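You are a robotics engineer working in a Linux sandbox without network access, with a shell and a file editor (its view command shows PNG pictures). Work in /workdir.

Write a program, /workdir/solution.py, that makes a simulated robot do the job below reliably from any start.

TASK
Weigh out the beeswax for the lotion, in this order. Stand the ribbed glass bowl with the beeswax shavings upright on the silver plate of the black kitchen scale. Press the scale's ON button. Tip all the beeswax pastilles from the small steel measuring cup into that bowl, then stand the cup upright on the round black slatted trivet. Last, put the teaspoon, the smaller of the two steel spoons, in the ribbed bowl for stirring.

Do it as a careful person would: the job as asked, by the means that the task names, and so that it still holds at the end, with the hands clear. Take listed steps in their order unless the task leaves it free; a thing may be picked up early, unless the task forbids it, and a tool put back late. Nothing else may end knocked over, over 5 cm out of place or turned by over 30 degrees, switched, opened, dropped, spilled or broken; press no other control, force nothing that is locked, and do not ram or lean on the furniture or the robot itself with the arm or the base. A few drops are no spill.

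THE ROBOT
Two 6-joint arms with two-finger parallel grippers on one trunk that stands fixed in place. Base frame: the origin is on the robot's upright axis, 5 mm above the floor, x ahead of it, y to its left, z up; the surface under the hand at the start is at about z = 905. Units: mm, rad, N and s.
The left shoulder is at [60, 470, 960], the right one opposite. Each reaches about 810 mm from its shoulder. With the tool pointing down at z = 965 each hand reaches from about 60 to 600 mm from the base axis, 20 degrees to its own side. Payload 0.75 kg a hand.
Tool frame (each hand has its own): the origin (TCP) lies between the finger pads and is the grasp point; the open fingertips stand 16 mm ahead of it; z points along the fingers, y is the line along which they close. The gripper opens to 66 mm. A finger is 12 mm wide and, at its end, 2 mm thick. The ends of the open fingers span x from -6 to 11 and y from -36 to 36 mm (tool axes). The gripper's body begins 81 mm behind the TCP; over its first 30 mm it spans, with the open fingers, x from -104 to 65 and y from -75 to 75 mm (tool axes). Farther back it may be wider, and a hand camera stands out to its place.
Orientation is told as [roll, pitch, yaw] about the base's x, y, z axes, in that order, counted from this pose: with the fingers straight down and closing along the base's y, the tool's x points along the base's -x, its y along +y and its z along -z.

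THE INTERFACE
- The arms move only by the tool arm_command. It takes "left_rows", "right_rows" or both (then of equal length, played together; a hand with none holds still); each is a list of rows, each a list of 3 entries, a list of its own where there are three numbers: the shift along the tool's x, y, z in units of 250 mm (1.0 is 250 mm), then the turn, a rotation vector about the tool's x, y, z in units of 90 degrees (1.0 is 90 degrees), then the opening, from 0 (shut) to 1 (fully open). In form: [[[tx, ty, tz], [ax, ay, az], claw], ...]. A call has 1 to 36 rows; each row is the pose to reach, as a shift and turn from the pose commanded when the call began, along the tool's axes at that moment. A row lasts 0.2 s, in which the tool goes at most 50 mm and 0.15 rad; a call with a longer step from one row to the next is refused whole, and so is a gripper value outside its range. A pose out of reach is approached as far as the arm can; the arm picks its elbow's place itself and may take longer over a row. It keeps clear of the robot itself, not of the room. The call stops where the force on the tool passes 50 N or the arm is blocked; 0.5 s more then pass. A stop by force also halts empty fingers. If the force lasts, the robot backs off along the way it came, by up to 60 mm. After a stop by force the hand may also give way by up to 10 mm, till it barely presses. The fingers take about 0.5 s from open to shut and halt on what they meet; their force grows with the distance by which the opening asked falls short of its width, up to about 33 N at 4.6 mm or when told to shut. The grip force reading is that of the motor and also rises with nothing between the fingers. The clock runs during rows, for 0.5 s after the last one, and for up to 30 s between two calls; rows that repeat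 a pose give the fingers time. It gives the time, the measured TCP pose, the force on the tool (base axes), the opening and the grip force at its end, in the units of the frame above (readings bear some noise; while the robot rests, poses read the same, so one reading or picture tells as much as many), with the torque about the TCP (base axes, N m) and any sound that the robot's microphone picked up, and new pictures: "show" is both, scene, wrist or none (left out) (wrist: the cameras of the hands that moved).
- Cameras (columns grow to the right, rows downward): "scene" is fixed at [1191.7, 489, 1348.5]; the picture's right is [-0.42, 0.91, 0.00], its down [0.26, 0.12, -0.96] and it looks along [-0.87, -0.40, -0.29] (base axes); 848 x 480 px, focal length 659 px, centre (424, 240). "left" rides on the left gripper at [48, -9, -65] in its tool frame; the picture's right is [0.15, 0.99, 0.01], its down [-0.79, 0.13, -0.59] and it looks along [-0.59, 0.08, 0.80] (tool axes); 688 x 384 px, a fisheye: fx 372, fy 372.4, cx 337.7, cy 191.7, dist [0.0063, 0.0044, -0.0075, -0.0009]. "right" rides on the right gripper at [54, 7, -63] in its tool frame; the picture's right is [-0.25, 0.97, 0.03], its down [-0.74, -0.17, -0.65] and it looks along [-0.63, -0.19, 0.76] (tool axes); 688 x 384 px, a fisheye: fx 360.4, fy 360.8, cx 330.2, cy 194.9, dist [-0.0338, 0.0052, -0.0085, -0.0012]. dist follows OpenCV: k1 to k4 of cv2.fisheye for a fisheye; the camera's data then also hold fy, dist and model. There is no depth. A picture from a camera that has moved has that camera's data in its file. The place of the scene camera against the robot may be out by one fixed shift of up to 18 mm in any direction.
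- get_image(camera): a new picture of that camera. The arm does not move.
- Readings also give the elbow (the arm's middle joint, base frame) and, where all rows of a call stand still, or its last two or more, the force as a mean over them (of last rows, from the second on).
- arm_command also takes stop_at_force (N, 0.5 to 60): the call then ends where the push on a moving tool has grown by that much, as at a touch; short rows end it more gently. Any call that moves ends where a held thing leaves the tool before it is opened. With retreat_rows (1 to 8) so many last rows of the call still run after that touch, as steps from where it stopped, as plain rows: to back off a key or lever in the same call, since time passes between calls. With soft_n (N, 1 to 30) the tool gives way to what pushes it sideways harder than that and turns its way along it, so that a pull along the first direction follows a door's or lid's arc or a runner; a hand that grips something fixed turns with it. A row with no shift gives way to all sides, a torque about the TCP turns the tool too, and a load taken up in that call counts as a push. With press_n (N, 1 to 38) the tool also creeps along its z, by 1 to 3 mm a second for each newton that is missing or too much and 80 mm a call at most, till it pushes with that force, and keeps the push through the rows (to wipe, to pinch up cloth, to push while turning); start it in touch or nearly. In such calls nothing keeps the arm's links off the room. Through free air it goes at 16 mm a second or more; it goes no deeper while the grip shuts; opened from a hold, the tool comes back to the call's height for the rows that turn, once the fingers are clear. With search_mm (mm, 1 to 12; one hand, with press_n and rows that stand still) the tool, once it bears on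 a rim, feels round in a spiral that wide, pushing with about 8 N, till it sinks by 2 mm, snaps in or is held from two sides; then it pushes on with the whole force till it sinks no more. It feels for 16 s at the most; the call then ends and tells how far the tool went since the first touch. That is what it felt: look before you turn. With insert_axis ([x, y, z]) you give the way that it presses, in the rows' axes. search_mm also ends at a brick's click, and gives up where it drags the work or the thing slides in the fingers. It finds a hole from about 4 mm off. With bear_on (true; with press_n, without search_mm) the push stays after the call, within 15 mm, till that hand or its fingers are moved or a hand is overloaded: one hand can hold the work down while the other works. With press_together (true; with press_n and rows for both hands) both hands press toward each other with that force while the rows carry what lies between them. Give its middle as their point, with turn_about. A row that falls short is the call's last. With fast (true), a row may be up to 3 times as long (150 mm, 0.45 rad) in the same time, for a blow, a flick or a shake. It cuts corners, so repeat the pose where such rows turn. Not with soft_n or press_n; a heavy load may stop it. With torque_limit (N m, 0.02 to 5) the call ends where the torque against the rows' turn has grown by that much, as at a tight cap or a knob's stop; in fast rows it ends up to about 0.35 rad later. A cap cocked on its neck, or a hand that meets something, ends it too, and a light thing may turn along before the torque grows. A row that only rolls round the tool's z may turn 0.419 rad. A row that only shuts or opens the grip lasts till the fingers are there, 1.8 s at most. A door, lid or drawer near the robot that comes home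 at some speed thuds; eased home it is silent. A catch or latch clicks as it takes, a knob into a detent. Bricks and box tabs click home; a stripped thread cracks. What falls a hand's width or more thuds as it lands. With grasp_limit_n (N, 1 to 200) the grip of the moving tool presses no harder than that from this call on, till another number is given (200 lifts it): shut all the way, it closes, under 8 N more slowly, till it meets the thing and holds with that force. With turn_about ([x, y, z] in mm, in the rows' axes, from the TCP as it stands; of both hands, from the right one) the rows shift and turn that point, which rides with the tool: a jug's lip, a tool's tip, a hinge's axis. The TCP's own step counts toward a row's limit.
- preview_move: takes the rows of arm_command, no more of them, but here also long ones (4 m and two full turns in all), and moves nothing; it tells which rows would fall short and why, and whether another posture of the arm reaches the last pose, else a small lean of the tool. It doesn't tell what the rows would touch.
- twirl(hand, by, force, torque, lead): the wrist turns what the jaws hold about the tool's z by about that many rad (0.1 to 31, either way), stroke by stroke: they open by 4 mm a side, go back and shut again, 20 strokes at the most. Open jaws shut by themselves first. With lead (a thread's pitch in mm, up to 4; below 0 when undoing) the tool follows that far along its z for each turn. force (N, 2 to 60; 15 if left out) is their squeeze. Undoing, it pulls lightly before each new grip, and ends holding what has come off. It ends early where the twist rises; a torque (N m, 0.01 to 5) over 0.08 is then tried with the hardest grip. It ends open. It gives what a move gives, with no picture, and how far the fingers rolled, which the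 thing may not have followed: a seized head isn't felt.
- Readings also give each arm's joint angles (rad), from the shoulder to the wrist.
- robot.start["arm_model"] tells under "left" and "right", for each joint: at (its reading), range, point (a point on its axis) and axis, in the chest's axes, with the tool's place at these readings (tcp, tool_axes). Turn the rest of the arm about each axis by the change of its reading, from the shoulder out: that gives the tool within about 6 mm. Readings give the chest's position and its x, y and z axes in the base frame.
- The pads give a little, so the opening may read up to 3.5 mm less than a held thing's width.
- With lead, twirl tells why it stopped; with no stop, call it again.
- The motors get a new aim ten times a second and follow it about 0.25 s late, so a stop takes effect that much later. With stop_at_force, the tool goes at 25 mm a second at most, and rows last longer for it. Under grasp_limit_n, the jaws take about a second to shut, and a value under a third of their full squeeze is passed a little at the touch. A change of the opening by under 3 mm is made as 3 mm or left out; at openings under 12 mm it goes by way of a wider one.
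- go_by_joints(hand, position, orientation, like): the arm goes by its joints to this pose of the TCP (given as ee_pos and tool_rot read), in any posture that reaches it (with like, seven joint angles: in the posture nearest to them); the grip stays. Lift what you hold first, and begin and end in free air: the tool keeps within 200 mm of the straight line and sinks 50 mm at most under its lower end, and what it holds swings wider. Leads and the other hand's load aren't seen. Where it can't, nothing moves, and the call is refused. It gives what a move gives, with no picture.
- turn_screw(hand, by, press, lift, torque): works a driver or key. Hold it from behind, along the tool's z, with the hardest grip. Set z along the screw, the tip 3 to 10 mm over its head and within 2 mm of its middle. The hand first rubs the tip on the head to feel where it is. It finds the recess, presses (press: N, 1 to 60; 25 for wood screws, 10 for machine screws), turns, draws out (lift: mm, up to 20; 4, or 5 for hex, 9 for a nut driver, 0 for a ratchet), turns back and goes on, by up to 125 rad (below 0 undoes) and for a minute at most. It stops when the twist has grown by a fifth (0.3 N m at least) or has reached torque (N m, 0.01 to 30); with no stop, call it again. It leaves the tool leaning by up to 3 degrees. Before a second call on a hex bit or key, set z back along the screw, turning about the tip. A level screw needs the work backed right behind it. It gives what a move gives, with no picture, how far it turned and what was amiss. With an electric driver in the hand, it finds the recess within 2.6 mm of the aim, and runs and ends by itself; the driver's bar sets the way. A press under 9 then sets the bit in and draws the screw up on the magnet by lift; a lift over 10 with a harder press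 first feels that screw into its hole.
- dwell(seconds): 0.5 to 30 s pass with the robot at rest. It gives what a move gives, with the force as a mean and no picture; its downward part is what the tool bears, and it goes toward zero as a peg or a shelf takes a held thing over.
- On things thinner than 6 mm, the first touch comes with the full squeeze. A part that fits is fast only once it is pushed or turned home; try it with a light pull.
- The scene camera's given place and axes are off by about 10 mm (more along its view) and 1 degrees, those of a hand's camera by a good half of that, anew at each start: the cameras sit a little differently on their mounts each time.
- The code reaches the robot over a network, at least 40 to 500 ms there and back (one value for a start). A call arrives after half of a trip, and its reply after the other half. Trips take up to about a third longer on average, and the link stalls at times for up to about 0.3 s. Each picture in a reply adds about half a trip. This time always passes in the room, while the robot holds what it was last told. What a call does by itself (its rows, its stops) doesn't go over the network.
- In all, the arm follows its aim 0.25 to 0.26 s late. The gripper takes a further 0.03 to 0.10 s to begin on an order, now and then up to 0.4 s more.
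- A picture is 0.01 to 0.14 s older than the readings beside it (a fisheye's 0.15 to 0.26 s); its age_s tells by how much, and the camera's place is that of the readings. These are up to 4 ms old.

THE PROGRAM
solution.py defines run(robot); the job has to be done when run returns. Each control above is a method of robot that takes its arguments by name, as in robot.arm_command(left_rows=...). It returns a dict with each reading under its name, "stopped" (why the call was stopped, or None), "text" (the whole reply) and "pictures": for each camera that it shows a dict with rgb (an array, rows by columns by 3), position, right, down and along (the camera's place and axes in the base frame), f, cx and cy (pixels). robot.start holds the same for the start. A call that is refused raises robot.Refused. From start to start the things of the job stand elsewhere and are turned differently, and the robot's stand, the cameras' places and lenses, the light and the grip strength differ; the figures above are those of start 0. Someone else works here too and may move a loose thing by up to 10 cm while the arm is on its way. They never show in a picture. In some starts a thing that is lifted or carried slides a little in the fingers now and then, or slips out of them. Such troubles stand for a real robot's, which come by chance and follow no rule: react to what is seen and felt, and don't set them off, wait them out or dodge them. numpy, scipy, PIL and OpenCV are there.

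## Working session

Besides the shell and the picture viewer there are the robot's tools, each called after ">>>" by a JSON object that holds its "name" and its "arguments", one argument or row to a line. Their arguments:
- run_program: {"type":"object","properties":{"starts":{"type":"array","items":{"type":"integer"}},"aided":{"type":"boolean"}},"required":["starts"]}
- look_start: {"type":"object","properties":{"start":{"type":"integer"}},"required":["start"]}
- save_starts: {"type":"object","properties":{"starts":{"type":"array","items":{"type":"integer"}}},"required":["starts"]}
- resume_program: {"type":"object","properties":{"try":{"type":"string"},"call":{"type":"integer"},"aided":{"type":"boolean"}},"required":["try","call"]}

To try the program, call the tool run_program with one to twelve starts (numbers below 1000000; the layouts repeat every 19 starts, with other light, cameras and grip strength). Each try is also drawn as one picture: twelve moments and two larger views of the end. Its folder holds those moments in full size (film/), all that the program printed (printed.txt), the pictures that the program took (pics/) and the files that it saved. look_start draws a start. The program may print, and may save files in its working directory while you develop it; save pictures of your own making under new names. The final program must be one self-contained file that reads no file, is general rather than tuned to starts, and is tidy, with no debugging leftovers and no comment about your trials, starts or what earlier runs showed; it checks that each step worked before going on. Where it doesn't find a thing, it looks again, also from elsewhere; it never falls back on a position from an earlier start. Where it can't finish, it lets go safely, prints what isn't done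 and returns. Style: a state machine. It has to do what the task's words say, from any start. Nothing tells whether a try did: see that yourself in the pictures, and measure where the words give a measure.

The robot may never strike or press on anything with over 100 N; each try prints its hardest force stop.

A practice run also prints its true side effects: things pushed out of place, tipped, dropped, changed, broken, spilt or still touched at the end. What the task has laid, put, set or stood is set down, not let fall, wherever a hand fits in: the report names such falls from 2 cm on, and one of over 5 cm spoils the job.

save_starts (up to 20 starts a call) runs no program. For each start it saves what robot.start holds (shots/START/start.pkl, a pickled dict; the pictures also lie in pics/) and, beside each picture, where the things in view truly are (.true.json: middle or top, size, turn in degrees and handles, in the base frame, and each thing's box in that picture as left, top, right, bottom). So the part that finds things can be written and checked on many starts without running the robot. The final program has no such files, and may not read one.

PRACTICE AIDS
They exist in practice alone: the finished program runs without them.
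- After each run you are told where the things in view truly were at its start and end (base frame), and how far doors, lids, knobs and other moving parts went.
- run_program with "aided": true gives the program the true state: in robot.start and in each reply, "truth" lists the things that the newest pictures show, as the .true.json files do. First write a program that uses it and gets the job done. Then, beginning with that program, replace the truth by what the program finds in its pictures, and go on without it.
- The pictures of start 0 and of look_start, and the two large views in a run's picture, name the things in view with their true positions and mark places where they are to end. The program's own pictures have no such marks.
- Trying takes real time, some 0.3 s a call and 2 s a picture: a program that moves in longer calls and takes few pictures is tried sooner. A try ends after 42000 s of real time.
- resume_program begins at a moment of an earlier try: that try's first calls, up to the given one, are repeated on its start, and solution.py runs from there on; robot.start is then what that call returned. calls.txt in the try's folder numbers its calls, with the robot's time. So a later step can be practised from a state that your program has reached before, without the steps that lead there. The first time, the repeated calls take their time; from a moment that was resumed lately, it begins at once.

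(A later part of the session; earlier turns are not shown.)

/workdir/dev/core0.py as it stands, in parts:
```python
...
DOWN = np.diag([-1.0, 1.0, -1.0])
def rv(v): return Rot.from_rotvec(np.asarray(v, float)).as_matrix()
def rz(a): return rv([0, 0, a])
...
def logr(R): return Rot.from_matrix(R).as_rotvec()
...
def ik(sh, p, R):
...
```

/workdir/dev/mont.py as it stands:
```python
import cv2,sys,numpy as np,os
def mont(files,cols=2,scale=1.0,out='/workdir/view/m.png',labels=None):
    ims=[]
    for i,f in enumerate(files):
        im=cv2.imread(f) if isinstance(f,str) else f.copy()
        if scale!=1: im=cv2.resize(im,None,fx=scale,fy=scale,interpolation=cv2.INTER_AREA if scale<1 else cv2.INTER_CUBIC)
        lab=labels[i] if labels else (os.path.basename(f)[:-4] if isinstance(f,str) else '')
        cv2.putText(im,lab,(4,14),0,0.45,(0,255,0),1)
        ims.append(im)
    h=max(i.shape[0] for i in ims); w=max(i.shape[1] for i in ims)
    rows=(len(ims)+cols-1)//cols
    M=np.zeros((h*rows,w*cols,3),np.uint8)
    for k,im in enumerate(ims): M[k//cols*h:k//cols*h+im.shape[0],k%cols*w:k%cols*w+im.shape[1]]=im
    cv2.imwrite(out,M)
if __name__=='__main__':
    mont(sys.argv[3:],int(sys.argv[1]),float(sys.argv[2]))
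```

>>> {"name": "run_program", "arguments": {
  "starts": [0,1,9,18],
  "aided": true
}}

```text
start 0: the program ran to its end; ended at 67 s after 42 calls; force stops 0; side effects: none; picture: runs/004_start0/film.png
truly, at the start (base frame, mm): ribbed glass bowl middle [513.0, -118.0, 950.0], turned -86.0 degrees; scale plate top [456.0, 38.0, 924.0], turned -101.0 degrees; scale power button middle [393.0, 98.0, 924.0], slid to -0.0 (shut 0.0, open 2.0); measuring cup middle [672.0, 136.0, 931.0], turned 80.0 degrees; trivet top [379.0, 246.0, 923.0], turned 101.0 degrees; teaspoon middle [367.0, -95.0, 912.0], turned 10.0 degrees; pot holder middle [382.0, 483.0, 911.0], turned -111.0 degrees; spoon middle [423.0, -598.0, 914.0], turned 110.0 degrees; tea tree bottle cap middle [463.0, -327.0, 965.0], turned -95.0 degrees; lavender bottle cap middle [462.0, -286.0, 965.0], turned -67.0 degrees; tea tree oil bottle middle [463.0, -327.0, 936.0], turned -95.0 degrees; trivet middle [379.0, 246.0, 914.0], turned 101.0 degrees; lavender oil bottle middle [462.0, -286.0, 936.0], turned -67.0 degrees; hot plate dial middle [577.0, 376.0, 972.0], turned to 0.0 degrees (shut 0.0, open 165.0); timer dial middle [540.0, -640.0, 952.0], turned to 0.0 degrees (shut 0.0, open 355.0); coconut oil bowl middle [412.0, -209.0, 939.0], turned -86.0 degrees
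truly, at the end (base frame, mm): ribbed glass bowl middle [513.0, -118.0, 950.0], turned -86.0 degrees; scale plate top [456.0, 38.0, 924.0], turned -101.0 degrees; scale power button middle [393.0, 98.0, 924.0], slid to -0.0 (shut 0.0, open 2.0); measuring cup middle [672.0, 136.0, 931.0], turned 80.0 degrees; trivet top [379.0, 246.0, 923.0], turned 101.0 degrees; teaspoon middle [367.0, -95.0, 912.0], turned 10.0 degrees; pot holder middle [382.0, 483.0, 911.0], turned -111.0 degrees; tea tree bottle cap middle [463.0, -327.0, 965.0], turned -95.0 degrees; spoon middle [423.0, -598.0, 914.0], turned 110.0 degrees; lavender bottle cap middle [462.0, -286.0, 965.0], turned -67.0 degrees; tea tree oil bottle middle [463.0, -327.0, 936.0], turned -95.0 degrees; lavender oil bottle middle [462.0, -286.0, 936.0], turned -67.0 degrees; trivet middle [379.0, 246.0, 914.0], turned 101.0 degrees; coconut oil bowl middle [412.0, -209.0, 939.0], turned -86.0 degrees; timer dial middle [540.0, -640.0, 952.0], turned to 0.0 degrees (shut 0.0, open 355.0); coconut oil lump middle [436.0, -217.0, 917.0]
truly, parts that move: scale power button slides from 0 (shut) to 2 (open) mm: -0 at the start, -0 to -0 on the way, -0 at the end; hot plate dial turns from 0 (shut) to 165 (open) degrees: 0 at the start, 0 to 0 on the way, 0 at the end; timer dial turns from 0 (shut) to 355 (open) degrees: 0 at the start, 0 to 0 on the way, 0 at the end; scale tare button slides from 0 (shut) to 2 (open) mm: -0 at the start, -0 to -0 on the way, -0 at the end
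.7, -14.5, 6.7] [0.23, 0.18, 0.17] gap 66.0 0.1 q [1.133, 0.023, 0.0, 1.573, -0.283, 1.239, 0.853] None
left t 33.0 cmd [ 300.  470. 1180.] err [-3.4  0.   1. ] rot [ 0.23 -0.17 -0.21] F [-7.5, 0.0, -11.3] [0.07, -0.33, 0.06] gap 66.0 0.1 q [0.003, -0.389, 0.0, 1.55, -0.003, 1.88, -0.002] None
right t 34.9 cmd [ 341.81 -572.87 1230.  ] err [-2.01 -0.43 -0.4 ] rot [0.2  0.05 0.13] F [-10.6, 5.1, -17.0] [-0.25, -0.41, -0.03] gap 66.0 0.0 q [-0.356, -0.106, 0.0, 1.1, 0.003, 2.051, -0.009] None
right t 37.2 cmd [ 350.67 -395.78 1230.  ] err [-2.97  0.28  0.  ] rot [-0.14  0.08 -0.24] F [-11.4, -4.6, -14.7] [-0.01, 0.23, 0.07] gap 66.0 0.0 q [0.255, -0.108, 0.0, 1.101, -0.002, 2.053, 0.005] None
right t 39.5 cmd [ 257.99 -244.62 1230.  ] err [-0.19 -1.18 -2.  ] rot [-0.72 -0.21 -0.18] F [-6.3, -10.0, -14.7] [-0.12, 0.21, 0.07] gap 66.0 0.0 q [0.855, -0.103, 0.0, 1.101, -0.012, 2.051, 0.0] None
right t 44.0 cmd [ 492.08 -108.27 1106.48] err [-2.28 -1.43 -3.68] rot [-1.02  0.12 -0.1 ] F [-16.8, -11.1, -7.2] [-0.25, 0.2, 0.06] gap 66.0 0.0 q [0.607, 0.368, 0.0, 1.033, 0.274, 1.213, -2.199] None
right t 45.5 cmd [ 490.87 -103.51 1087.23] err [ 2.23  0.51 -8.83] rot [-1.11  0.71 -0.19] F [11.1, 8.3, 6.8] [-0.35, 0.31, 0.1] gap 66.0 0.2 q [0.599, 0.37, 0.0, 1.129, 0.339, 1.105, -2.267] None
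right t 51.3 cmd [ 347.84  -22.93 1108.71] err [ 1.06 -0.07 -3.31] rot [-0.86 -0.43 -0.14] F [-14.5, -23.1, -15.5] [0.29, -0.3, -0.03] gap 66.0 0.0 q [0.969, 0.522, 0.0, 0.682, 0.079, 1.681, 0.899] None
right t 53.6 cmd [ 340.32  -44.98 1093.2 ] err [  0.88   2.98 -16.6 ] rot [-2.1   0.57  0.13] F [12.2, 15.1, 6.2] [-0.44, 0.21, 0.15] gap 66.0 0.1 q [0.895, 0.159, 0.0, 1.431, 0.29, 1.009, 1.21] None
right t 57.1 cmd [ 364.89 -109.48 1056.25] err [  1.21   2.48 -13.15] rot [-1.52  1.   -0.06] F [12.1, 13.3, 4.3] [-0.23, 0.38, 0.03] gap 66.0 0.0 q [0.81, 0.11, 0.0, 1.559, 0.166, 1.045, -0.155] None
right t 59.2 cmd [ 418.96  -57.41 1060.27] err [ 1.44 -1.09 -2.07] rot [-0.78 -0.02 -0.24] F [-18.2, -22.2, -12.9] [0.39, -0.21, -0.01] gap 66.0 0.1 q [0.827, 0.62, 0.0, 0.667, 0.068, 1.674, -0.349] None
right t 63.5 cmd [ 309.37   28.54 1114.67] err [  0.83   1.86 -13.57] rot [-1.68  0.03  0.18] F [-4.6, -13.4, -9.9] [0.43, -0.06, 0.13] gap 66.0 0.1 q [1.166, 0.442, 0.0, 0.883, -0.169, 1.37, 1.874] None
right t 67.0 cmd [ 300. -470. 1180.] err [ 2.9  5.8 -5.6] rot [0.28 0.75 0.14] F [1.0, -0.8, -8.5] [0.1, -0.41, 0.03] gap 66.0 0.1 q [0.021, -0.368, 0.0, 1.557, 0.003, 1.868, 0.019] None

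start 1: the program ran to its end; ended at 63 s after 42 calls; force stops 0; side effects: none; picture: runs/004_start1/film.png
truly, at the start (base frame, mm): ribbed glass bowl middle [503.0, -168.0, 961.0], turned -87.0 degrees; scale plate top [449.0, 4.0, 936.0], turned -96.0 degrees; scale power button middle [381.0, 58.0, 935.0], slid to -0.0 (shut 0.0, open 2.0); measuring cup middle [615.0, 91.0, 942.0], turned -174.0 degrees; trivet top [359.0, 238.0, 934.0], turned 6.0 degrees; teaspoon middle [340.0, -131.0, 923.0], turned -168.0 degrees; tea tree bottle cap middle [432.0, -398.0, 977.0], turned -112.0 degrees; pot holder middle [378.0, 514.0, 922.0], turned -89.0 degrees; tea tree oil bottle middle [432.0, -398.0, 948.0], turned -112.0 degrees; lavender bottle cap middle [448.0, -334.0, 977.0], turned -68.0 degrees; lavender oil bottle middle [448.0, -334.0, 948.0], turned -68.0 degrees; spoon middle [406.0, -652.0, 925.0], turned 57.0 degrees; coconut oil bowl middle [400.0, -256.0, 950.0], turned -87.0 degrees; trivet middle [359.0, 238.0, 925.0], turned 6.0 degrees; coconut oil lump middle [423.0, -265.0, 929.0]; coconut oil lump middle [389.0, -244.0, 929.0]
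truly, at the end (base frame, mm): ribbed glass bowl middle [503.0, -168.0, 961.0], turned -87.0 degrees; scale plate top [449.0, 4.0, 936.0], turned -96.0 degrees; scale power button middle [381.0, 58.0, 935.0], slid to -0.0 (shut 0.0, open 2.0); measuring cup middle [615.0, 91.0, 942.0], turned -174.0 degrees; trivet top [359.0, 238.0, 934.0], turned 6.0 degrees; teaspoon middle [340.0, -131.0, 923.0], turned -168.0 degrees; tea tree bottle cap middle [432.0, -398.0, 977.0], turned -112.0 degrees; pot holder middle [378.0, 514.0, 922.0], turned -89.0 degrees; tea tree oil bottle middle [432.0, -398.0, 948.0], turned -112.0 degrees; lavender bottle cap middle [448.0, -334.0, 977.0], turned -68.0 degrees; lavender oil bottle middle [448.0, -334.0, 948.0], turned -68.0 degrees; spoon middle [406.0, -652.0, 925.0], turned 57.0 degrees; coconut oil bowl middle [400.0, -256.0, 950.0], turned -87.0 degrees; coconut oil lump middle [413.0, -281.0, 928.0]; coconut oil lump middle [423.0, -265.0, 929.0]; coconut oil lump middle [389.0, -244.0, 929.0]
truly, parts that move: scale power button slides from 0 (shut) to 2 (open) mm: -0 at the start, -0 to -0 on the way, -0 at the end; scale tare button slides from 0 (shut) to 2 (open) mm: -0 at the start, -0 to -0 on the way, -0 at the end; hot plate dial turns from 0 (shut) to 165 (open) degrees: 0 at the start, 0 to 0 on the way, 0 at the end; timer dial turns from 0 (shut) to 355 (open) degrees: 0 at the start, 0 to 0 on the way, 0 at the end
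-16.2, 7.8] [0.39, 0.33, 0.17] gap 66.0 0.0 q [1.162, 0.096, 0.0, 1.443, -0.274, 1.293, 0.813] None
left t 31.4 cmd [ 300.  470. 1180.] err [-1.5 -1.4 -0.1] rot [-0.   -0.29 -0.23] F [-8.0, 1.1, -12.6] [0.1, -0.39, 0.1] gap 66.0 0.2 q [0.007, -0.387, 0.0, 1.552, -0.002, 1.873, 0.003] None
right t 33.2 cmd [ 341.81 -572.87 1230.  ] err [-2.21  0.37  0.4 ] rot [ 0.21 -0.08  0.14] F [-12.1, 4.8, -19.4] [-0.19, -0.31, 0.02] gap 66.0 0.1 q [-0.354, -0.108, 0.0, 1.098, 0.005, 2.051, -0.005] None
right t 35.4 cmd [ 350.67 -395.78 1230.  ] err [-1.87 -1.12 -0.8 ] rot [-0.14  0.08 -0.13] F [-11.5, -3.9, -18.9] [0.14, -0.36, 0.04] gap 66.0 0.1 q [0.25, -0.108, 0.0, 1.103, -0.002, 2.049, 0.0] None
right t 37.5 cmd [ 257.99 -244.62 1230.  ] err [-0.79  0.12 -0.2 ] rot [-0.6  -0.16 -0.05] F [-4.7, -7.4, -10.4] [0.09, -0.01, 0.08] gap 66.0 0.0 q [0.859, -0.098, 0.0, 1.089, -0.012, 2.058, 0.003] None
right t 41.6 cmd [ 481.4  -143.13 1118.48] err [-2.5  -0.57 -4.38] rot [-0.65  0.42 -0.14] F [-17.4, -10.0, -9.5] [-0.31, 0.26, 0.04] gap 66.0 0.1 q [0.56, 0.255, 0.0, 1.168, 0.293, 1.199, -2.224] None
right t 42.9 cmd [ 480.31 -138.34 1099.23] err [ 1.39  1.14 -8.03] rot [-1.13  0.5   0.16] F [11.5, 8.1, 8.5] [-0.28, 0.3, 0.11] gap 66.0 0.1 q [0.553, 0.257, 0.0, 1.257, 0.354, 1.1, -2.302] None
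right t 48.5 cmd [ 339.35  -54.2  1120.71] err [ 0.75 -0.4  -2.91] rot [-0.77 -0.23 -0.01] F [-5.7, -10.2, -6.4] [-0.19, 0.0, -0.01] gap 66.0 0.1 q [0.944, 0.374, 0.0, 0.883, 0.082, 1.63, 0.894] None
right t 50.6 cmd [ 331.28  -76.05 1105.2 ] err [  2.42   3.35 -13.9 ] rot [-1.95  0.93  0.26] F [12.5, 14.9, 7.0] [-0.36, 0.17, 0.15] gap 66.0 0.1 q [0.864, 0.061, 0.0, 1.511, 0.295, 1.031, 1.206] None
right t 53.9 cmd [ 354.22 -141.15 1068.25] err [  2.68   3.25 -11.95] rot [-1.3   1.01  0.05] F [12.5, 12.6, 5.0] [-0.21, 0.38, 0.04] gap 66.0 0.0 q [0.773, 0.009, 0.0, 1.642, 0.175, 1.061, -0.168] None
right t 55.8 cmd [ 409.58  -90.45 1072.27] err [ 0.12 -2.55 -3.77] rot [-0.42 -0.03 -0.33] F [-17.5, -19.0, -11.9] [0.32, -0.23, -0.03] gap 66.0 0.0 q [0.794, 0.445, 0.0, 0.929, 0.073, 1.583, -0.36] None
right t 60.0 cmd [ 302.18   -1.77 1126.67] err [  1.92   1.77 -12.87] rot [-1.61  0.32  0.02] F [-3.9, -11.4, -12.5] [0.33, -0.08, 0.13] gap 66.0 0.0 q [1.155, 0.319, 0.0, 1.033, -0.175, 1.347, 1.899] None
right t 63.1 cmd [ 300. -470. 1180.] err [ 2.9  2.4 -6.9] rot [ 0.23  0.92 -0.09] F [0.4, 0.9, -9.7] [0.11, -0.36, 0.0] gap 66.0 0.0 q [0.009, -0.368, 0.0, 1.56, 0.002, 1.866, 0.009] None

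start 9: the program ran to its end; ended at 56 s after 42 calls; force stops 0; side effects: none; picture: runs/004_start9/film.png
truly, at the start (base frame, mm): ribbed glass bowl middle [535.0, -215.0, 961.0], turned -89.0 degrees; scale plate top [468.0, -21.0, 936.0], turned -86.0 degrees; scale power button middle [391.0, 20.0, 936.0], slid to -0.0 (shut 0.0, open 2.0); measuring cup middle [651.0, 33.0, 942.0], turned -124.0 degrees; trivet top [433.0, 177.0, 934.0], turned -86.0 degrees; teaspoon middle [391.0, -189.0, 923.0], turned 15.0 degrees; lavender bottle cap middle [435.0, -396.0, 977.0], turned -82.0 degrees; tea tree bottle cap middle [494.0, -455.0, 977.0], turned -61.0 degrees; lavender oil bottle middle [435.0, -396.0, 948.0], turned -82.0 degrees; pot holder middle [423.0, 468.0, 922.0], turned -66.0 degrees; tea tree oil bottle middle [494.0, -455.0, 948.0], turned -61.0 degrees; coconut oil bowl middle [429.0, -299.0, 951.0], turned -89.0 degrees; spoon middle [407.0, -693.0, 925.0], turned 53.0 degrees; shea butter bowl middle [568.0, -362.0, 951.0], turned -79.0 degrees; shea butter lump middle [583.0, -380.0, 928.0]; shea butter lump middle [587.0, -352.0, 931.0]
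truly, at the end (base frame, mm): ribbed glass bowl middle [535.0, -215.0, 961.0], turned -89.0 degrees; scale plate top [468.0, -21.0, 936.0], turned -86.0 degrees; scale power button middle [391.0, 20.0, 936.0], slid to -0.0 (shut 0.0, open 2.0); measuring cup middle [651.0, 33.0, 942.0], turned -124.0 degrees; trivet top [433.0, 177.0, 934.0], turned -86.0 degrees; teaspoon middle [391.0, -189.0, 923.0], turned 15.0 degrees; lavender bottle cap middle [435.0, -396.0, 977.0], turned -82.0 degrees; tea tree bottle cap middle [494.0, -455.0, 977.0], turned -61.0 degrees; lavender oil bottle middle [435.0, -396.0, 948.0], turned -82.0 degrees; pot holder middle [423.0, 468.0, 922.0], turned -66.0 degrees; tea tree oil bottle middle [494.0, -455.0, 948.0], turned -61.0 degrees; coconut oil bowl middle [429.0, -299.0, 951.0], turned -89.0 degrees; coconut oil lump middle [441.0, -324.0, 928.0]; coconut oil lump middle [418.0, -286.0, 929.0]; coconut oil lump middle [452.0, -308.0, 929.0]; spoon middle [407.0, -693.0, 925.0], turned 53.0 degrees
truly, parts that move: scale power button slides from 0 (shut) to 2 (open) mm: -0 at the start, -0 to -0 on the way, -0 at the end; scale tare button slides from 0 (shut) to 2 (open) mm: -0 at the start, -0 to -0 on the way, -0 at the end; timer dial turns from 0 (shut) to 355 (open) degrees: 0 at the start, 0 to 0 on the way, 0 at the end; top island chest drawer slides from 0 (shut) to 475 (open) mm: 0 at the start, 0 to 0 on the way, 0 at the end; hot plate dial turns from 0 (shut) to 165 (open) degrees: 0 at the start, 0 to 0 on the way, 0 at the end
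1, 6.7] [0.23, 0.23, 0.06] gap 66.0 0.1 q [1.196, 0.365, 0.0, 1.122, -0.353, 1.133, 2.262] None
left t 26.6 cmd [ 300.  470. 1180.] err [ 1.1 -3.8 -2. ] rot [-0.11  0.63 -0.3 ] F [-2.0, -0.5, -8.9] [-0.13, -0.24, -0.03] gap 66.0 0.1 q [0.014, -0.372, 0.0, 1.546, 0.002, 1.88, 0.009] None
right t 28.4 cmd [ 341.81 -572.87 1230.  ] err [0.69 0.97 1.8 ] rot [ 0.29 -0.04  0.26] F [-11.6, 5.6, -17.6] [-0.22, -0.35, -0.02] gap 66.0 0.1 q [-0.351, -0.094, 0.0, 1.077, 0.007, 2.061, -0.002] None
right t 30.6 cmd [ 350.67 -395.78 1230.  ] err [ 0.13 -2.32  3.6 ] rot [-0.1  -0.08 -0.24] F [-12.0, -3.7, -17.4] [0.01, -0.37, -0.09] gap 66.0 0.0 q [0.243, -0.094, 0.0, 1.07, -0.002, 2.066, -0.003] None
right t 32.7 cmd [ 257.99 -244.62 1230.  ] err [-0.29 -0.18  0.7 ] rot [-0.51 -0.23 -0.17] F [-6.1, -8.4, -13.9] [0.22, -0.07, 0.04] gap 66.0 0.1 q [0.857, -0.098, 0.0, 1.084, -0.01, 2.058, 0.002] None
right t 35.3 cmd [ 355.56  -73.61 1120.71] err [ 1.24 -3.29 -2.51] rot [-1.01 -0.08  0.11] F [-7.3, -11.0, -6.3] [-0.3, 0.2, 0.02] gap 66.0 0.1 q [0.89, 0.339, 0.0, 0.935, 0.082, 1.616, 0.888] None
right t 37.5 cmd [ 346.4   -95.02 1105.2 ] err [  1.5    3.72 -12.4 ] rot [-2.06  0.72  0.45] F [10.9, 13.5, 6.4] [-0.37, 0.21, 0.2] gap 66.0 0.1 q [0.817, 0.037, 0.0, 1.536, 0.291, 1.028, 1.206] None
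right t 40.9 cmd [ 366.03 -161.19 1068.25] err [  2.17   2.09 -11.95] rot [-1.47  1.   -0.03] F [12.6, 11.6, 6.3] [-0.22, 0.38, 0.06] gap 66.0 0.1 q [0.723, -0.016, 0.0, 1.67, 0.171, 1.059, -0.166] None
right t 42.9 cmd [ 423.87 -113.35 1072.27] err [ 0.73 -3.35 -2.87] rot [-0.78  0.16 -0.25] F [-17.2, -15.4, -12.2] [0.16, -0.28, -0.08] gap 66.0 0.0 q [0.742, 0.421, 0.0, 0.963, 0.072, 1.578, -0.365] None
right t 47.1 cmd [ 321.08  -19.37 1126.67] err [  1.12   0.87 -12.17] rot [-1.43  0.08  0.1 ] F [-4.6, -12.3, -11.4] [0.25, -0.02, 0.1] gap 66.0 0.1 q [1.112, 0.286, 0.0, 1.08, -0.18, 1.33, 1.904] None
right t 51.3 cmd [ 413.08 -123.99 1084.84] err [-2.08 -1.41 -3.14] rot [-0.42  0.23  0.15] F [-12.8, -10.6, -8.4] [0.26, -0.19, -0.05] gap 66.0 0.1 q [0.75, 0.335, 0.0, 1.058, 0.066, 1.539, -0.34] None
right t 53.0 cmd [ 387.67 -154.69 1066.94] err [  0.93   2.59 -12.34] rot [-1.69  0.9   0.42] F [12.7, 12.2, 6.5] [-0.32, 0.23, 0.13] gap 66.0 0.0 q [0.702, 0.082, 0.0, 1.541, 0.168, 1.148, -0.325] None
right t 55.6 cmd [ 300. -470. 1180.] err [ 1.8  4.2 -5.3] rot [0.28 0.92 0.43] F [1.1, 1.3, -8.8] [0.07, -0.36, -0.03] gap 66.0 0.1 q [0.014, -0.368, 0.0, 1.555, 0.003, 1.873, 0.007] None

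start 18: the program ran to its end; ended at 60 s after 42 calls; force stops 0; side effects: none; picture: runs/004_start18/film.png
truly, at the start (base frame, mm): ribbed glass bowl middle [531.0, -173.0, 950.0], turned -91.0 degrees; scale plate top [466.0, -14.0, 925.0], turned -93.0 degrees; scale power button middle [394.0, 37.0, 925.0], slid to -0.0 (shut 0.0, open 2.0); measuring cup middle [651.0, 131.0, 931.0], turned 78.0 degrees; trivet top [419.0, 241.0, 923.0], turned 5.0 degrees; teaspoon middle [335.0, -239.0, 912.0], turned 84.0 degrees; tea tree bottle cap middle [486.0, -390.0, 966.0], turned -114.0 degrees; pot holder middle [438.0, 451.0, 911.0], turned -97.0 degrees; lavender bottle cap middle [464.0, -335.0, 966.0], turned -73.0 degrees; tea tree oil bottle middle [486.0, -390.0, 937.0], turned -114.0 degrees; spoon middle [393.0, -644.0, 914.0], turned 54.0 degrees; coconut oil bowl middle [422.0, -254.0, 940.0], turned -91.0 degrees; coconut oil lump middle [445.0, -264.0, 918.0]; coconut oil lump middle [412.0, -241.0, 918.0]; trivet middle [419.0, 241.0, 914.0], turned 5.0 degrees; timer dial middle [507.0, -695.0, 953.0], turned to 0.0 degrees (shut 0.0, open 355.0)
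truly, at the end (base frame, mm): ribbed glass bowl middle [531.0, -173.0, 950.0], turned -91.0 degrees; scale plate top [466.0, -14.0, 925.0], turned -93.0 degrees; scale power button middle [394.0, 37.0, 925.0], slid to -0.0 (shut 0.0, open 2.0); measuring cup middle [651.0, 131.0, 931.0], turned 78.0 degrees; trivet top [419.0, 241.0, 923.0], turned 5.0 degrees; teaspoon middle [335.0, -239.0, 912.0], turned 84.0 degrees; tea tree bottle cap middle [486.0, -390.0, 966.0], turned -114.0 degrees; lavender bottle cap middle [464.0, -335.0, 966.0], turned -73.0 degrees; pot holder middle [438.0, 451.0, 911.0], turned -97.0 degrees; tea tree oil bottle middle [486.0, -390.0, 937.0], turned -114.0 degrees; spoon middle [393.0, -644.0, 914.0], turned 54.0 degrees; lavender oil bottle middle [464.0, -335.0, 937.0], turned -73.0 degrees; coconut oil lump middle [406.0, -272.0, 916.0]; coconut oil bowl middle [422.0, -254.0, 940.0], turned -91.0 degrees; coconut oil lump middle [434.0, -279.0, 917.0]; coconut oil lump middle [445.0, -264.0, 918.0]
truly, parts that move: scale power button slides from 0 (shut) to 2 (open) mm: -0 at the start, -0 to -0 on the way, -0 at the end; timer dial turns from 0 (shut) to 355 (open) degrees: 0 at the start, 0 to 0 on the way, 0 at the end; scale tare button slides from 0 (shut) to 2 (open) mm: -0 at the start, -0 to -0 on the way, -0 at the end
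9, 6.0] [0.34, 0.25, 0.13] gap 66.1 0.0 q [1.192, 0.316, 0.0, 1.213, -0.367, 1.087, 2.29] None
left t 30.1 cmd [ 300.  470. 1180.] err [ 1.  -4.7 -7.8] rot [-0.23  0.8   0.09] F [1.2, -0.6, -7.9] [-0.14, -0.41, -0.04] gap 66.1 0.0 q [0.017, -0.377, 0.0, 1.571, 0.002, 1.864, 0.019] None
right t 31.9 cmd [ 341.81 -572.87 1230.  ] err [-2.41  0.77  1.5 ] rot [ 0.29 -0.04  0.37] F [-11.9, 5.0, -17.2] [-0.19, -0.29, 0.01] gap 66.1 0.1 q [-0.354, -0.105, 0.0, 1.091, 0.007, 2.058, -0.009] None
right t 34.2 cmd [ 350.67 -395.78 1230.  ] err [-0.87  0.78  0.1 ] rot [-0.08  0.1  -0.23] F [-11.9, -4.9, -18.9] [0.12, -0.29, 0.02] gap 66.1 0.0 q [0.257, -0.101, 0.0, 1.093, -0.003, 2.054, 0.007] None
right t 36.4 cmd [ 257.99 -244.62 1230.  ] err [-1.49  0.02 -0.7 ] rot [-0.6  -0.16 -0.34] F [-7.1, -9.9, -16.1] [0.0, 0.04, -0.02] gap 66.1 0.0 q [0.86, -0.101, 0.0, 1.096, -0.012, 2.054, 0.01] None
right t 39.1 cmd [ 354.1   -67.74 1109.71] err [-0.7   1.34 -1.21] rot [-1.29 -0.09 -0.16] F [-11.8, -17.5, -11.4] [-0.3, 0.18, 0.02] gap 66.1 0.0 q [0.913, 0.358, 0.0, 0.937, 0.075, 1.597, 0.901] None
right t 41.3 cmd [ 345.15  -89.25 1094.2 ] err [  2.35   3.65 -12.  ] rot [-1.86  0.6   0.36] F [10.9, 13.5, 6.5] [-0.29, 0.1, 0.1] gap 66.1 0.1 q [0.826, 0.049, 0.0, 1.559, 0.3, 0.991, 1.192] None
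right t 44.7 cmd [ 365.46 -155.22 1057.25] err [  0.64   2.32 -12.25] rot [-1.38  1.1   0.15] F [11.3, 11.3, 5.2] [-0.17, 0.3, -0.02] gap 66.1 0.0 q [0.735, -0.002, 0.0, 1.693, 0.176, 1.025, -0.175] None
right t 46.8 cmd [ 422.81 -106.79 1061.27] err [-1.01 -2.01 -2.47] rot [-0.71  0.31 -0.28] F [-16.5, -15.7, -11.1] [0.24, -0.11, -0.09] gap 66.1 0.1 q [0.756, 0.429, 0.0, 0.984, 0.075, 1.548, -0.363] None
right t 51.0 cmd [ 319.07  -13.86 1115.67] err [  1.03   0.86 -15.07] rot [-2.04  0.35  0.02] F [-3.5, -9.8, -10.1] [0.34, -0.05, 0.13] gap 66.1 0.1 q [1.121, 0.3, 0.0, 1.105, -0.182, 1.304, 1.911] None
right t 55.2 cmd [ 412.12 -117.55 1073.84] err [-1.02  0.85 -2.64] rot [-0.7   0.06 -0.04] F [-10.7, -10.2, -7.3] [0.22, -0.08, -0.04] gap 66.1 0.1 q [0.764, 0.356, 0.0, 1.063, 0.059, 1.517, -0.333] None
right t 56.9 cmd [ 387.03 -148.49 1055.94] err [  1.47   1.99 -11.34] rot [-1.58  1.06  0.11] F [12.7, 12.9, 4.7] [-0.27, 0.23, 0.0] gap 66.1 0.0 q [0.71, 0.099, 0.0, 1.553, 0.173, 1.121, -0.326] None
right t 59.5 cmd [ 300. -470. 1180.] err [ 5.1  0.7 -6.8] rot [0.11 1.15 0.53] F [0.8, 1.1, -10.0] [0.1, -0.27, -0.04] gap 66.1 0.0 q [0.0, -0.358, 0.0, 1.553, 0.003, 1.869, -0.009] None
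```

```bash
cd /workdir; ls runs runs/*start18; df -h . | tail -1
```

```text
runs:
003_start0
004_start0
004_start1
004_start18
004_start9

runs/004_start18:
calls.txt
film
film.png
log.pkl
pics
printed.txt
solution.py
/dev/vda        252G  1.6G   80G   2% /
```

```bash
cd /workdir; cat > dev/cam0.py <<'E'
from core0 import *
from scipy.optimize import least_squares
from scipy.ndimage import map_coordinates, gaussian_filter1d
class Cam:
    def __init__(s, pic):
        s.rgb = pic['rgb']; s.p = np.array(pic['position'], float)
        M = np.array([pic['right'], pic['down'], pic['along']]).T
        u, _, vt = np.linalg.svd(M); s.R = u @ vt
        s.f = np.array([pic['f'], pic.get('fy', pic['f'])]); s.c = np.array([pic['cx'], pic['cy']])
        s.k = pic.get('dist') if pic.get('model') == 'fisheye' else None
        s.gray = np.log(cv2.GaussianBlur(s.rgb.astype(np.float32).mean(2), (0, 0), 0.7) + 10)
    def proj(s, P, p=None, R=None):
        X = (P - (s.p if p is None else p)) @ (s.R if R is None else R)
        if s.k is None: return X[..., :2] / np.maximum(X[..., 2:], 1e-3) * s.f + s.c
        r = np.hypot(X[..., 0], X[..., 1]) + 1e-9; t = np.arctan2(r, X[..., 2]); t2 = np.minimum(t, 1.25) ** 2; k = s.k
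        td = t * (1 + t2 * (k[0] + t2 * (k[1] + t2 * (k[2] + t2 * k[3]))))
        return X[..., :2] * (td / r)[..., None] * s.f + s.c
    def rays(s, uv):
        m = (np.asarray(uv, float) - s.c) / s.f
        if s.k is None:
            X = np.concatenate([m, np.ones_like(m[..., :1])], -1); X /= np.linalg.norm(X, axis=-1, keepdims=True)
        else:
            td = np.linalg.norm(m, axis=-1) + 1e-9; t = td.copy(); k = s.k
            for _ in range(8):
                t2 = np.minimum(t, 1.25) ** 2; t = td / (1 + t2 * (k[0] + t2 * (k[1] + t2 * (k[2] + t2 * k[3]))))
            X = np.concatenate([m * (np.sin(t) / td)[..., None], np.cos(t)[..., None]], -1)
        return X @ s.R.T
    def top(s, c, half, res, yaw=0.0):
        a = np.arange(-half, half, res); U, V = np.meshgrid(-a, -a, indexing='ij')
        P = np.stack([U, V, 0 * U], -1) @ rz(yaw).T + c
        uv = s.proj(P).astype(np.float32)
        return cv2.remap(s.rgb, uv[..., 0], uv[..., 1], cv2.INTER_CUBIC)[..., ::-1].copy()
E
cat > dev/t3.py <<'E'
from cam0 import *
from mont import mont
T,log=pickle.load(open('../runs/004_start1/log.pkl','rb'))
c=np.array(T['scale plate_top']['top']); yaw=np.radians(T['scale plate_top']['yaw']+90)
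ims=[]
for tag,side,r in log:
    if tag=='scale':
        im=Cam(r['pictures'][side]).top(c+rz(yaw)@[-22,0,0],125,0.7,yaw)
        cv2.circle(im,(int(125/.7),int(103/.7)),int(50/.7),(0,0,255),1); ims.append(im)
mont(ims[:4]+ims[-4:],4)
E
cd dev; python3 t3.py
```

```text
(no output)
```

View /workdir/view/m.png

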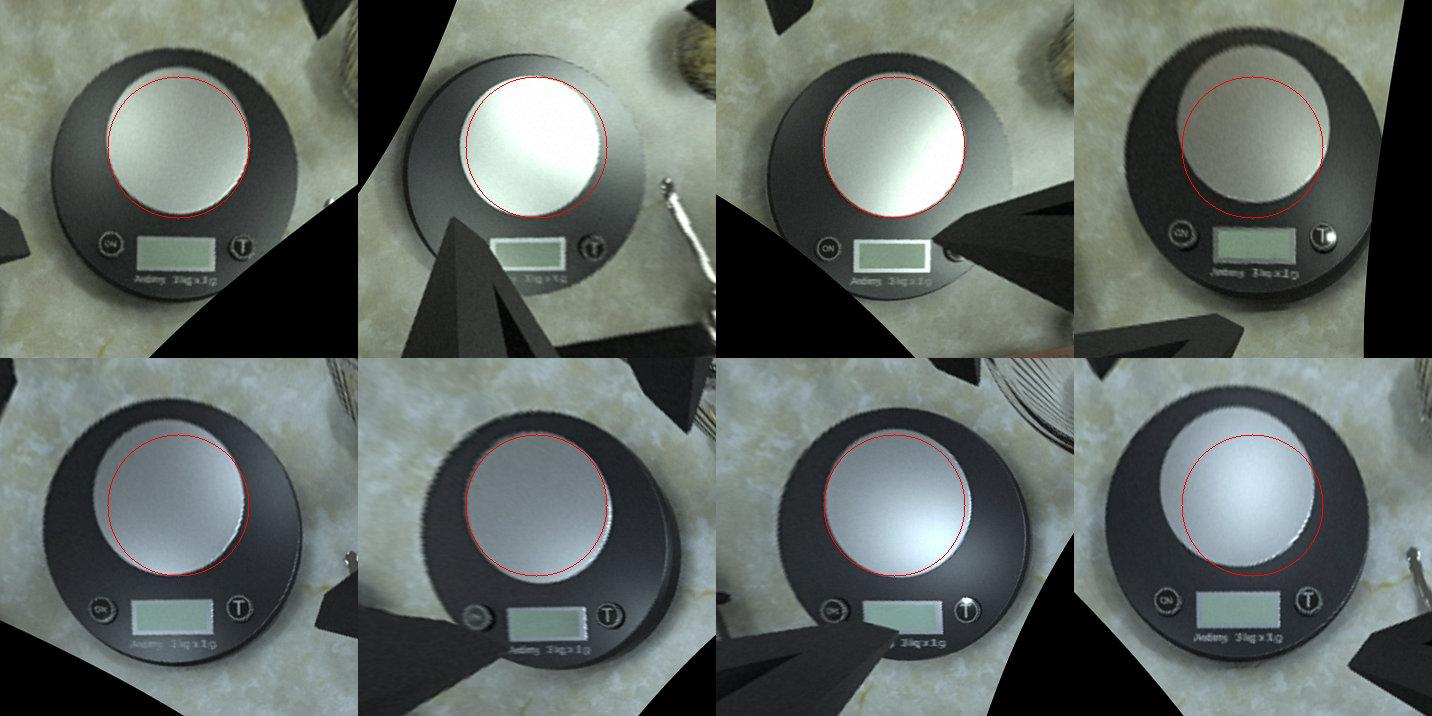

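```bash
cd /workdir/dev; cat > t4.py <<'E'
from cam0 import *
import sys
from scipy.sparse import lil_matrix
def run(name):
    T,log=pickle.load(open(f'../runs/{name}/log.pkl','rb'))
    zt=np.mean([T[n]['foot_top_z'][0] for n in ('ribbed glass bowl','teaspoon','measuring cup')])
    pc=np.array(T['scale plate_top']['top']); pc[2]=zt+19.4; yaw=np.radians(T['scale plate_top']['yaw']+90)
    V=[(side,r,Cam(r['pictures'][side])) for tag,side,r in log if side]
    sift=cv2.SIFT_create(contrastThreshold=0.02); F=[]
    C=np.array([520,0,zt]); half=620; res=1.2
    for side,r,cam in V:
        g=cam.top(C,half,res).astype(np.float32); g=np.log(g+10)
        L=g.mean(2); ch=g[...,0]*1.5-g[...,2]*.5
        hp=cv2.GaussianBlur(ch,(0,0),1)-cv2.GaussianBlur(ch,(0,0),8)
        ok=cv2.erode(((np.abs(hp)<0.2)&(L>4.1)).astype(np.uint8),np.ones((15,15)))
        kp,de=sift.detectAndCompute(np.clip(128+hp*800,0,255).astype(np.uint8),ok)
        P=np.array([[C[0]+half-k.pt[1]*res,C[1]+half-k.pt[0]*res,zt] for k in kp])
        m=np.linalg.norm(P-cam.p,axis=1)<650
        F.append((P[m],de[m],cam.rays(cam.proj(P[m]))@cam.R))
    M=[]; bf=cv2.BFMatcher()
    for i in range(len(V)):
        for j in range(i):
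            ms=[a for a,b in bf.knnMatch(F[i][1],F[j][1],k=2) if a.distance<.8*b.distance and np.linalg.norm(F[i][0][a.queryIdx]-F[j][0][a.trainIdx])<90]
            if len(ms)<12: continue
            a=np.array([m.queryIdx for m in ms]); b=np.array([m.trainIdx for m in ms])
            H,inl=cv2.findHomography(F[i][0][a,:2],F[j][0][b,:2],cv2.RANSAC,2.0); inl=inl.ravel()>0
            if inl.sum()>=12: M.append((i,j,F[i][2][a[inl]][:80],F[j][2][b[inl]][:80]))
    print(len(M),'pairs',np.median([len(m[2]) for m in M]))
    # plate edge points
    E={}
    for i,(side,r,cam) in enumerate(V):
        g=cam.top(pc,90,0.5).mean(2).astype(np.float32); g=cv2.GaussianBlur(np.log(g+10),(0,0),1)
        th=np.linspace(0,2*np.pi,60,endpoint=False); rr=np.arange(20,85,.5)
        pr=map_coordinates(g,[180-np.cos(th)[:,None]*rr*2,180-np.sin(th)[:,None]*rr*2],order=1)
        d=-np.gradient(pr,axis=1); k=(d>0.6*d.max(1,keepdims=True).clip(0,.1)).argmax(1); k=np.array([kk+d[n,kk:kk+6].argmax() for n,kk in enumerate(k)])
        P=pc+np.c_[np.cos(th)*rr[k],np.sin(th)*rr[k],0*th]
        uv=cam.proj(P)
        if (uv>0).all() and (uv<[688,384]).all() and i%10>=3: E[i]=cam.rays(uv)@cam.R
    def poses(x): return [(c.p+x[6*i:6*i+3],rv(x[6*i+3:6*i+6]/200)@c.R) for i,(_,_,c) in enumerate(V)]
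    def hit(ps,d,z): d=d@ps[1].T; return ps[0]+d*((z-ps[0][2])/d[:,2:])
    def f(x):
        ps=poses(x); o=[]
        for i,j,a,b in M:
            P=hit(ps[i],a,zt)-ps[j][0]; P/=np.linalg.norm(P,axis=1,keepdims=True); o.append(((P@ps[j][1]-b)*370)[:,:2].ravel())
        for i,d in E.items(): o.append(np.linalg.norm(hit(ps[i],d,pc[2])-pc,axis=1)-50)
        o.append(x*0.02); return np.concatenate(o)
    s=least_squares(f,np.zeros(6*len(V)),loss='soft_l1',f_scale=2,max_nfev=15)
    s=least_squares(f,s.x,loss='cauchy',f_scale=.7,max_nfev=25)
    print('med res',np.median(np.abs(s.fun)))
    out=[]
    for (side,r,cam),(p,R) in zip(V,poses(s.x)):
        dR=R@cam.R.T; tp=np.array(r[side+'_ee_pos']); Rt=Rot.from_euler('xyz',r[side+'_tool_rot']).as_matrix()@DOWN
        sh=np.array([60,470 if side=='left' else -470,960.]); q=ik(sh,tp,Rt); A=rz(q[0])
        print(side[0],'q',q,'dTCP(arm)',(A.T@(p+dR@(tp-cam.p)-tp)).round(1),'rot(arm)',np.degrees(A.T@logr(dR)).round(1),'rot(tool)',np.degrees(Rt.T@logr(dR)).round(1))
        out.append((side,q,tp,Rt,cam.p,cam.R,p,R))
    pickle.dump(out,open(f'/tmp/{name}_pose.pkl','wb'))
for n in sys.argv[1:]: run(n)
E
time python3 t4.py 004_start1 004_start0
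```

```text
124 pairs 50.0
med res 0.2514202915693226
l q [ 0.35 -0.1   1.08 -0.    2.06  0.  ] dTCP(arm) [ -2.  -10.8  -0.3] rot(arm) [-1.4  0.1 -0.6] rot(tool) [1.5 0.1 0.4]
l q [-0.24 -0.12  1.11 -0.    2.05  0.01] dTCP(arm) [ 4.3 -4.6 -3.3] rot(arm) [-1.7  0.3 -0.6] rot(tool) [1.7 0.3 0.4]
l q [-0.86 -0.1   1.09  0.01  2.05 -0.01] dTCP(arm) [ 4.3  2.  -5.4] rot(arm) [-1.5  0.3 -0.6] rot(tool) [1.5 0.3 0.5]
l q [-0.84  0.01  1.47 -0.28  1.16 -1.05] dTCP(arm) [-0.9  2.9 -4. ] rot(arm) [-1.8 -0.2  0.1] rot(tool) [ 1.   1.2 -0.9]
l q [-0.67  0.63  0.53 -0.11  1.7   1.64] dTCP(arm) [ 2.9  0.3 -0.7] rot(arm) [-1.2  0.3 -0.3] rot(tool) [ 0.2 -1.3 -0.1]
l q [-0.82  0.54  0.68 -0.03  1.82  0.22] dTCP(arm) [ 0.8  3.4 -2.2] rot(arm) [-1.7  0.3 -0.3] rot(tool) [ 1.7 -0.1  0.2]
l q [-1.35  0.31  1.37  0.7   1.09 -2.53] dTCP(arm) [-5.   2.5 -7.3] rot(arm) [-1.3 -0.1  0.2] rot(tool) [-0.9  0.7 -0.8]
l q [-1.23  0.15  1.37  0.31  1.13 -1.97] dTCP(arm) [-4.1  2.6 -6.2] rot(arm) [-1.5 -0.3  0. ] rot(tool) [-0.3  1.3 -0.8]
l q [-0.93  0.38  0.87 -0.13  1.55 -1.39] dTCP(arm) [-2.4  2.2 -3.5] rot(arm) [-1.7 -0.3 -0.2] rot(tool) [ 0.6  1.6 -0.3]
l q [-1.16  0.1   1.44  0.27  1.29 -0.82] dTCP(arm) [-2.5  4.  -4.5] rot(arm) [-1.8  0.1  0.1] rot(tool) [ 1.1  1.3 -0.7]
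r q [-0.35 -0.11  1.1   0.01  2.05 -0.  ] dTCP(arm) [  1.6  12.7 -14.5] rot(arm) [2.6 0.7 0.3] rot(tool) [-2.6  0.7 -0.1]
r q [ 0.25 -0.11  1.1  -0.    2.05  0.  ] dTCP(arm) [ 10.    6.2 -12.9] rot(arm) [2.4 0.9 0.4] rot(tool) [-2.4  0.9 -0.1]
r q [ 0.86 -0.1   1.09 -0.01  2.06  0.  ] dTCP(arm) [ 11.6  -1.7 -12.3] rot(arm) [2.1 1.  0.4] rot(tool) [-2.1  1.  -0.2]
r q [ 0.56  0.26  1.17  0.3   1.2  -2.22] dTCP(arm) [ 1.   9.1 -5.7] rot(arm) [ 2.4  1.  -0.3] rot(tool) [ 0.5 -1.9  1.7]
r q [ 0.55  0.26  1.26  0.35  1.1  -2.3 ] dTCP(arm) [ 1.7  8.9 -4.5] rot(arm) [ 2.4  1.  -0.5] rot(tool) [ 0.6 -1.7  1.9]
r q [0.95 0.37 0.88 0.08 1.63 0.9 ] dTCP(arm) [  3.1  -9.8 -10.1] rot(arm) [ 2.3  0.9 -0.1] rot(tool) [-0.7  2.2  0.8]
r q [0.86 0.06 1.51 0.3  1.03 1.21] dTCP(arm) [  4.3  -8.8 -10.5] rot(arm) [ 2.5  0.8 -0.7] rot(tool) [-0.   1.7  2.1]
r q [ 0.77  0.01  1.64  0.17  1.06 -0.17] dTCP(arm) [11.1 -2.6 -5.6] rot(arm) [ 2.6  0.9 -1. ] rot(tool) [-2.   0.4  2.1]
r q [ 0.79  0.44  0.93  0.07  1.58 -0.36] dTCP(arm) [ 8. -1. -7.] rot(arm) [ 2.4  1.  -0.5] rot(tool) [-2.5  0.1  1. ]
r q [ 1.16  0.32  1.03 -0.18  1.35  1.9 ] dTCP(arm) [ -4.  -12.1 -13.7] rot(arm) [ 2.2  0.9 -0.7] rot(tool) [1.6 1.3 1.4]
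124 pairs 41.5
med res 0.2491296788101019
l q [ 0.35 -0.11  1.1  -0.    2.05  0.01] dTCP(arm) [  0.9 -14.8  -4.6] rot(arm) [-3.4  1.2  0.3] rot(tool) [ 3.4  1.2 -0.6]
l q [-0.25 -0.1   1.09  0.01  2.06 -0.  ] dTCP(arm) [ 2.8 -8.9 -5.1] rot(arm) [-3.6  0.8  0.4] rot(tool) [ 3.5  0.9 -0.8]
l q [-0.85 -0.1   1.09  0.01  2.05 -0.  ] dTCP(arm) [ 1.2 -2.2 -3.9] rot(arm) [-3.7  0.5  0.4] rot(tool) [ 3.6  0.6 -0.8]
l q [-0.79 -0.06  1.59 -0.28  1.11 -1.03] dTCP(arm) [3.1 4.3 3.3] rot(arm) [-4.9  1.1  1.9] rot(tool) [ 1.3  3.1 -4.3]
l q [-0.62  0.47  0.86 -0.11  1.54  1.67] dTCP(arm) [-5.1  1.5 -0. ] rot(arm) [-4.9  0.9  1.3] rot(tool) [ 0.2 -4.4 -2.7]
l q [-0.77  0.4   0.95 -0.04  1.69  0.22] dTCP(arm) [-1.6 -0.6  1.1] rot(arm) [-4.4  0.7  1.7] rot(tool) [ 4.3 -0.3 -2.1]
l q [-0.79  0.62  0.63 -0.    1.85  0.26] dTCP(arm) [-2.5  0.6  1.3] rot(arm) [-4.3  0.8  1.3] rot(tool) [ 4.3 -0.4 -1.5]
l q [-1.2   0.08  1.49  0.32  1.09 -2.  ] dTCP(arm) [-3.8  9.9 -2.8] rot(arm) [-5.1  0.3  2.9] rot(tool) [-2.4  2.5 -4.7]
l q [-0.89  0.27  1.09 -0.13  1.44 -1.37] dTCP(arm) [0.2 5.5 1.7] rot(arm) [-4.6  1.   1.6] rot(tool) [ 0.1  3.9 -3.2]
l q [-1.13  0.02  1.57  0.28  1.24 -0.86] dTCP(arm) [-0.8  4.2 -2.6] rot(arm) [-4.8  0.3  3. ] rot(tool) [ 1.7  3.5 -4.1]
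r q [-0.36 -0.11  1.1   0.    2.05 -0.01] dTCP(arm) [-11.1  17.6  -2.2] rot(arm) [-2.4 -0.5  0.2] rot(tool) [ 2.3 -0.5 -0.4]
r q [ 0.26 -0.11  1.1  -0.    2.05  0.01] dTCP(arm) [ 0.2 11.7 -6. ] rot(arm) [-2.3 -0.3  0.4] rot(tool) [ 2.2 -0.3 -0.6]
r q [ 0.86 -0.1   1.1  -0.01  2.05  0.  ] dTCP(arm) [ 4.9  1.6 -5.3] rot(arm) [-2.1 -0.   0.5] rot(tool) [ 2.1 -0.  -0.7]
r q [ 0.61  0.37  1.03  0.28  1.21 -2.2 ] dTCP(arm) [ 1.8  0.5 -2.7] rot(arm) [-2.1 -0.1  1.2] rot(tool) [-0.9  0.8 -2.1]
r q [ 0.6   0.37  1.13  0.34  1.11 -2.27] dTCP(arm) [ 1.2  0.8 -2. ] rot(arm) [-2.1 -0.   1.4] rot(tool) [-1.1  0.6 -2.2]
r q [0.97 0.52 0.68 0.08 1.68 0.9 ] dTCP(arm) [ 0.2  1.8 -2.7] rot(arm) [-2.1  0.2  0.9] rot(tool) [ 1.3 -1.3 -1.3]
r q [0.9  0.16 1.43 0.29 1.01 1.21] dTCP(arm) [ 0.8  3.5 -2.1] rot(arm) [-2.4  0.1  1.5] rot(tool) [ 1.  -1.1 -2.4]
r q [ 0.81  0.11  1.56  0.17  1.04 -0.15] dTCP(arm) [ 0.2  0.8 -2.7] rot(arm) [-2.3 -0.1  1.6] rot(tool) [ 1.4  0.3 -2.4]
r q [ 0.83  0.62  0.66  0.07  1.67 -0.35] dTCP(arm) [-1.   0.1 -1.7] rot(arm) [-2.  -0.2  1. ] rot(tool) [ 1.7  0.6 -1.3]
r q [ 1.17  0.44  0.88 -0.17  1.37  1.88] dTCP(arm) [ 2.4  1.5 -0.4] rot(arm) [-2.   0.5  0.9] rot(tool) [-0.1 -1.5 -1.7]
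real	0m32.122s
user	0m48.664s
sys	0m0.562s
```

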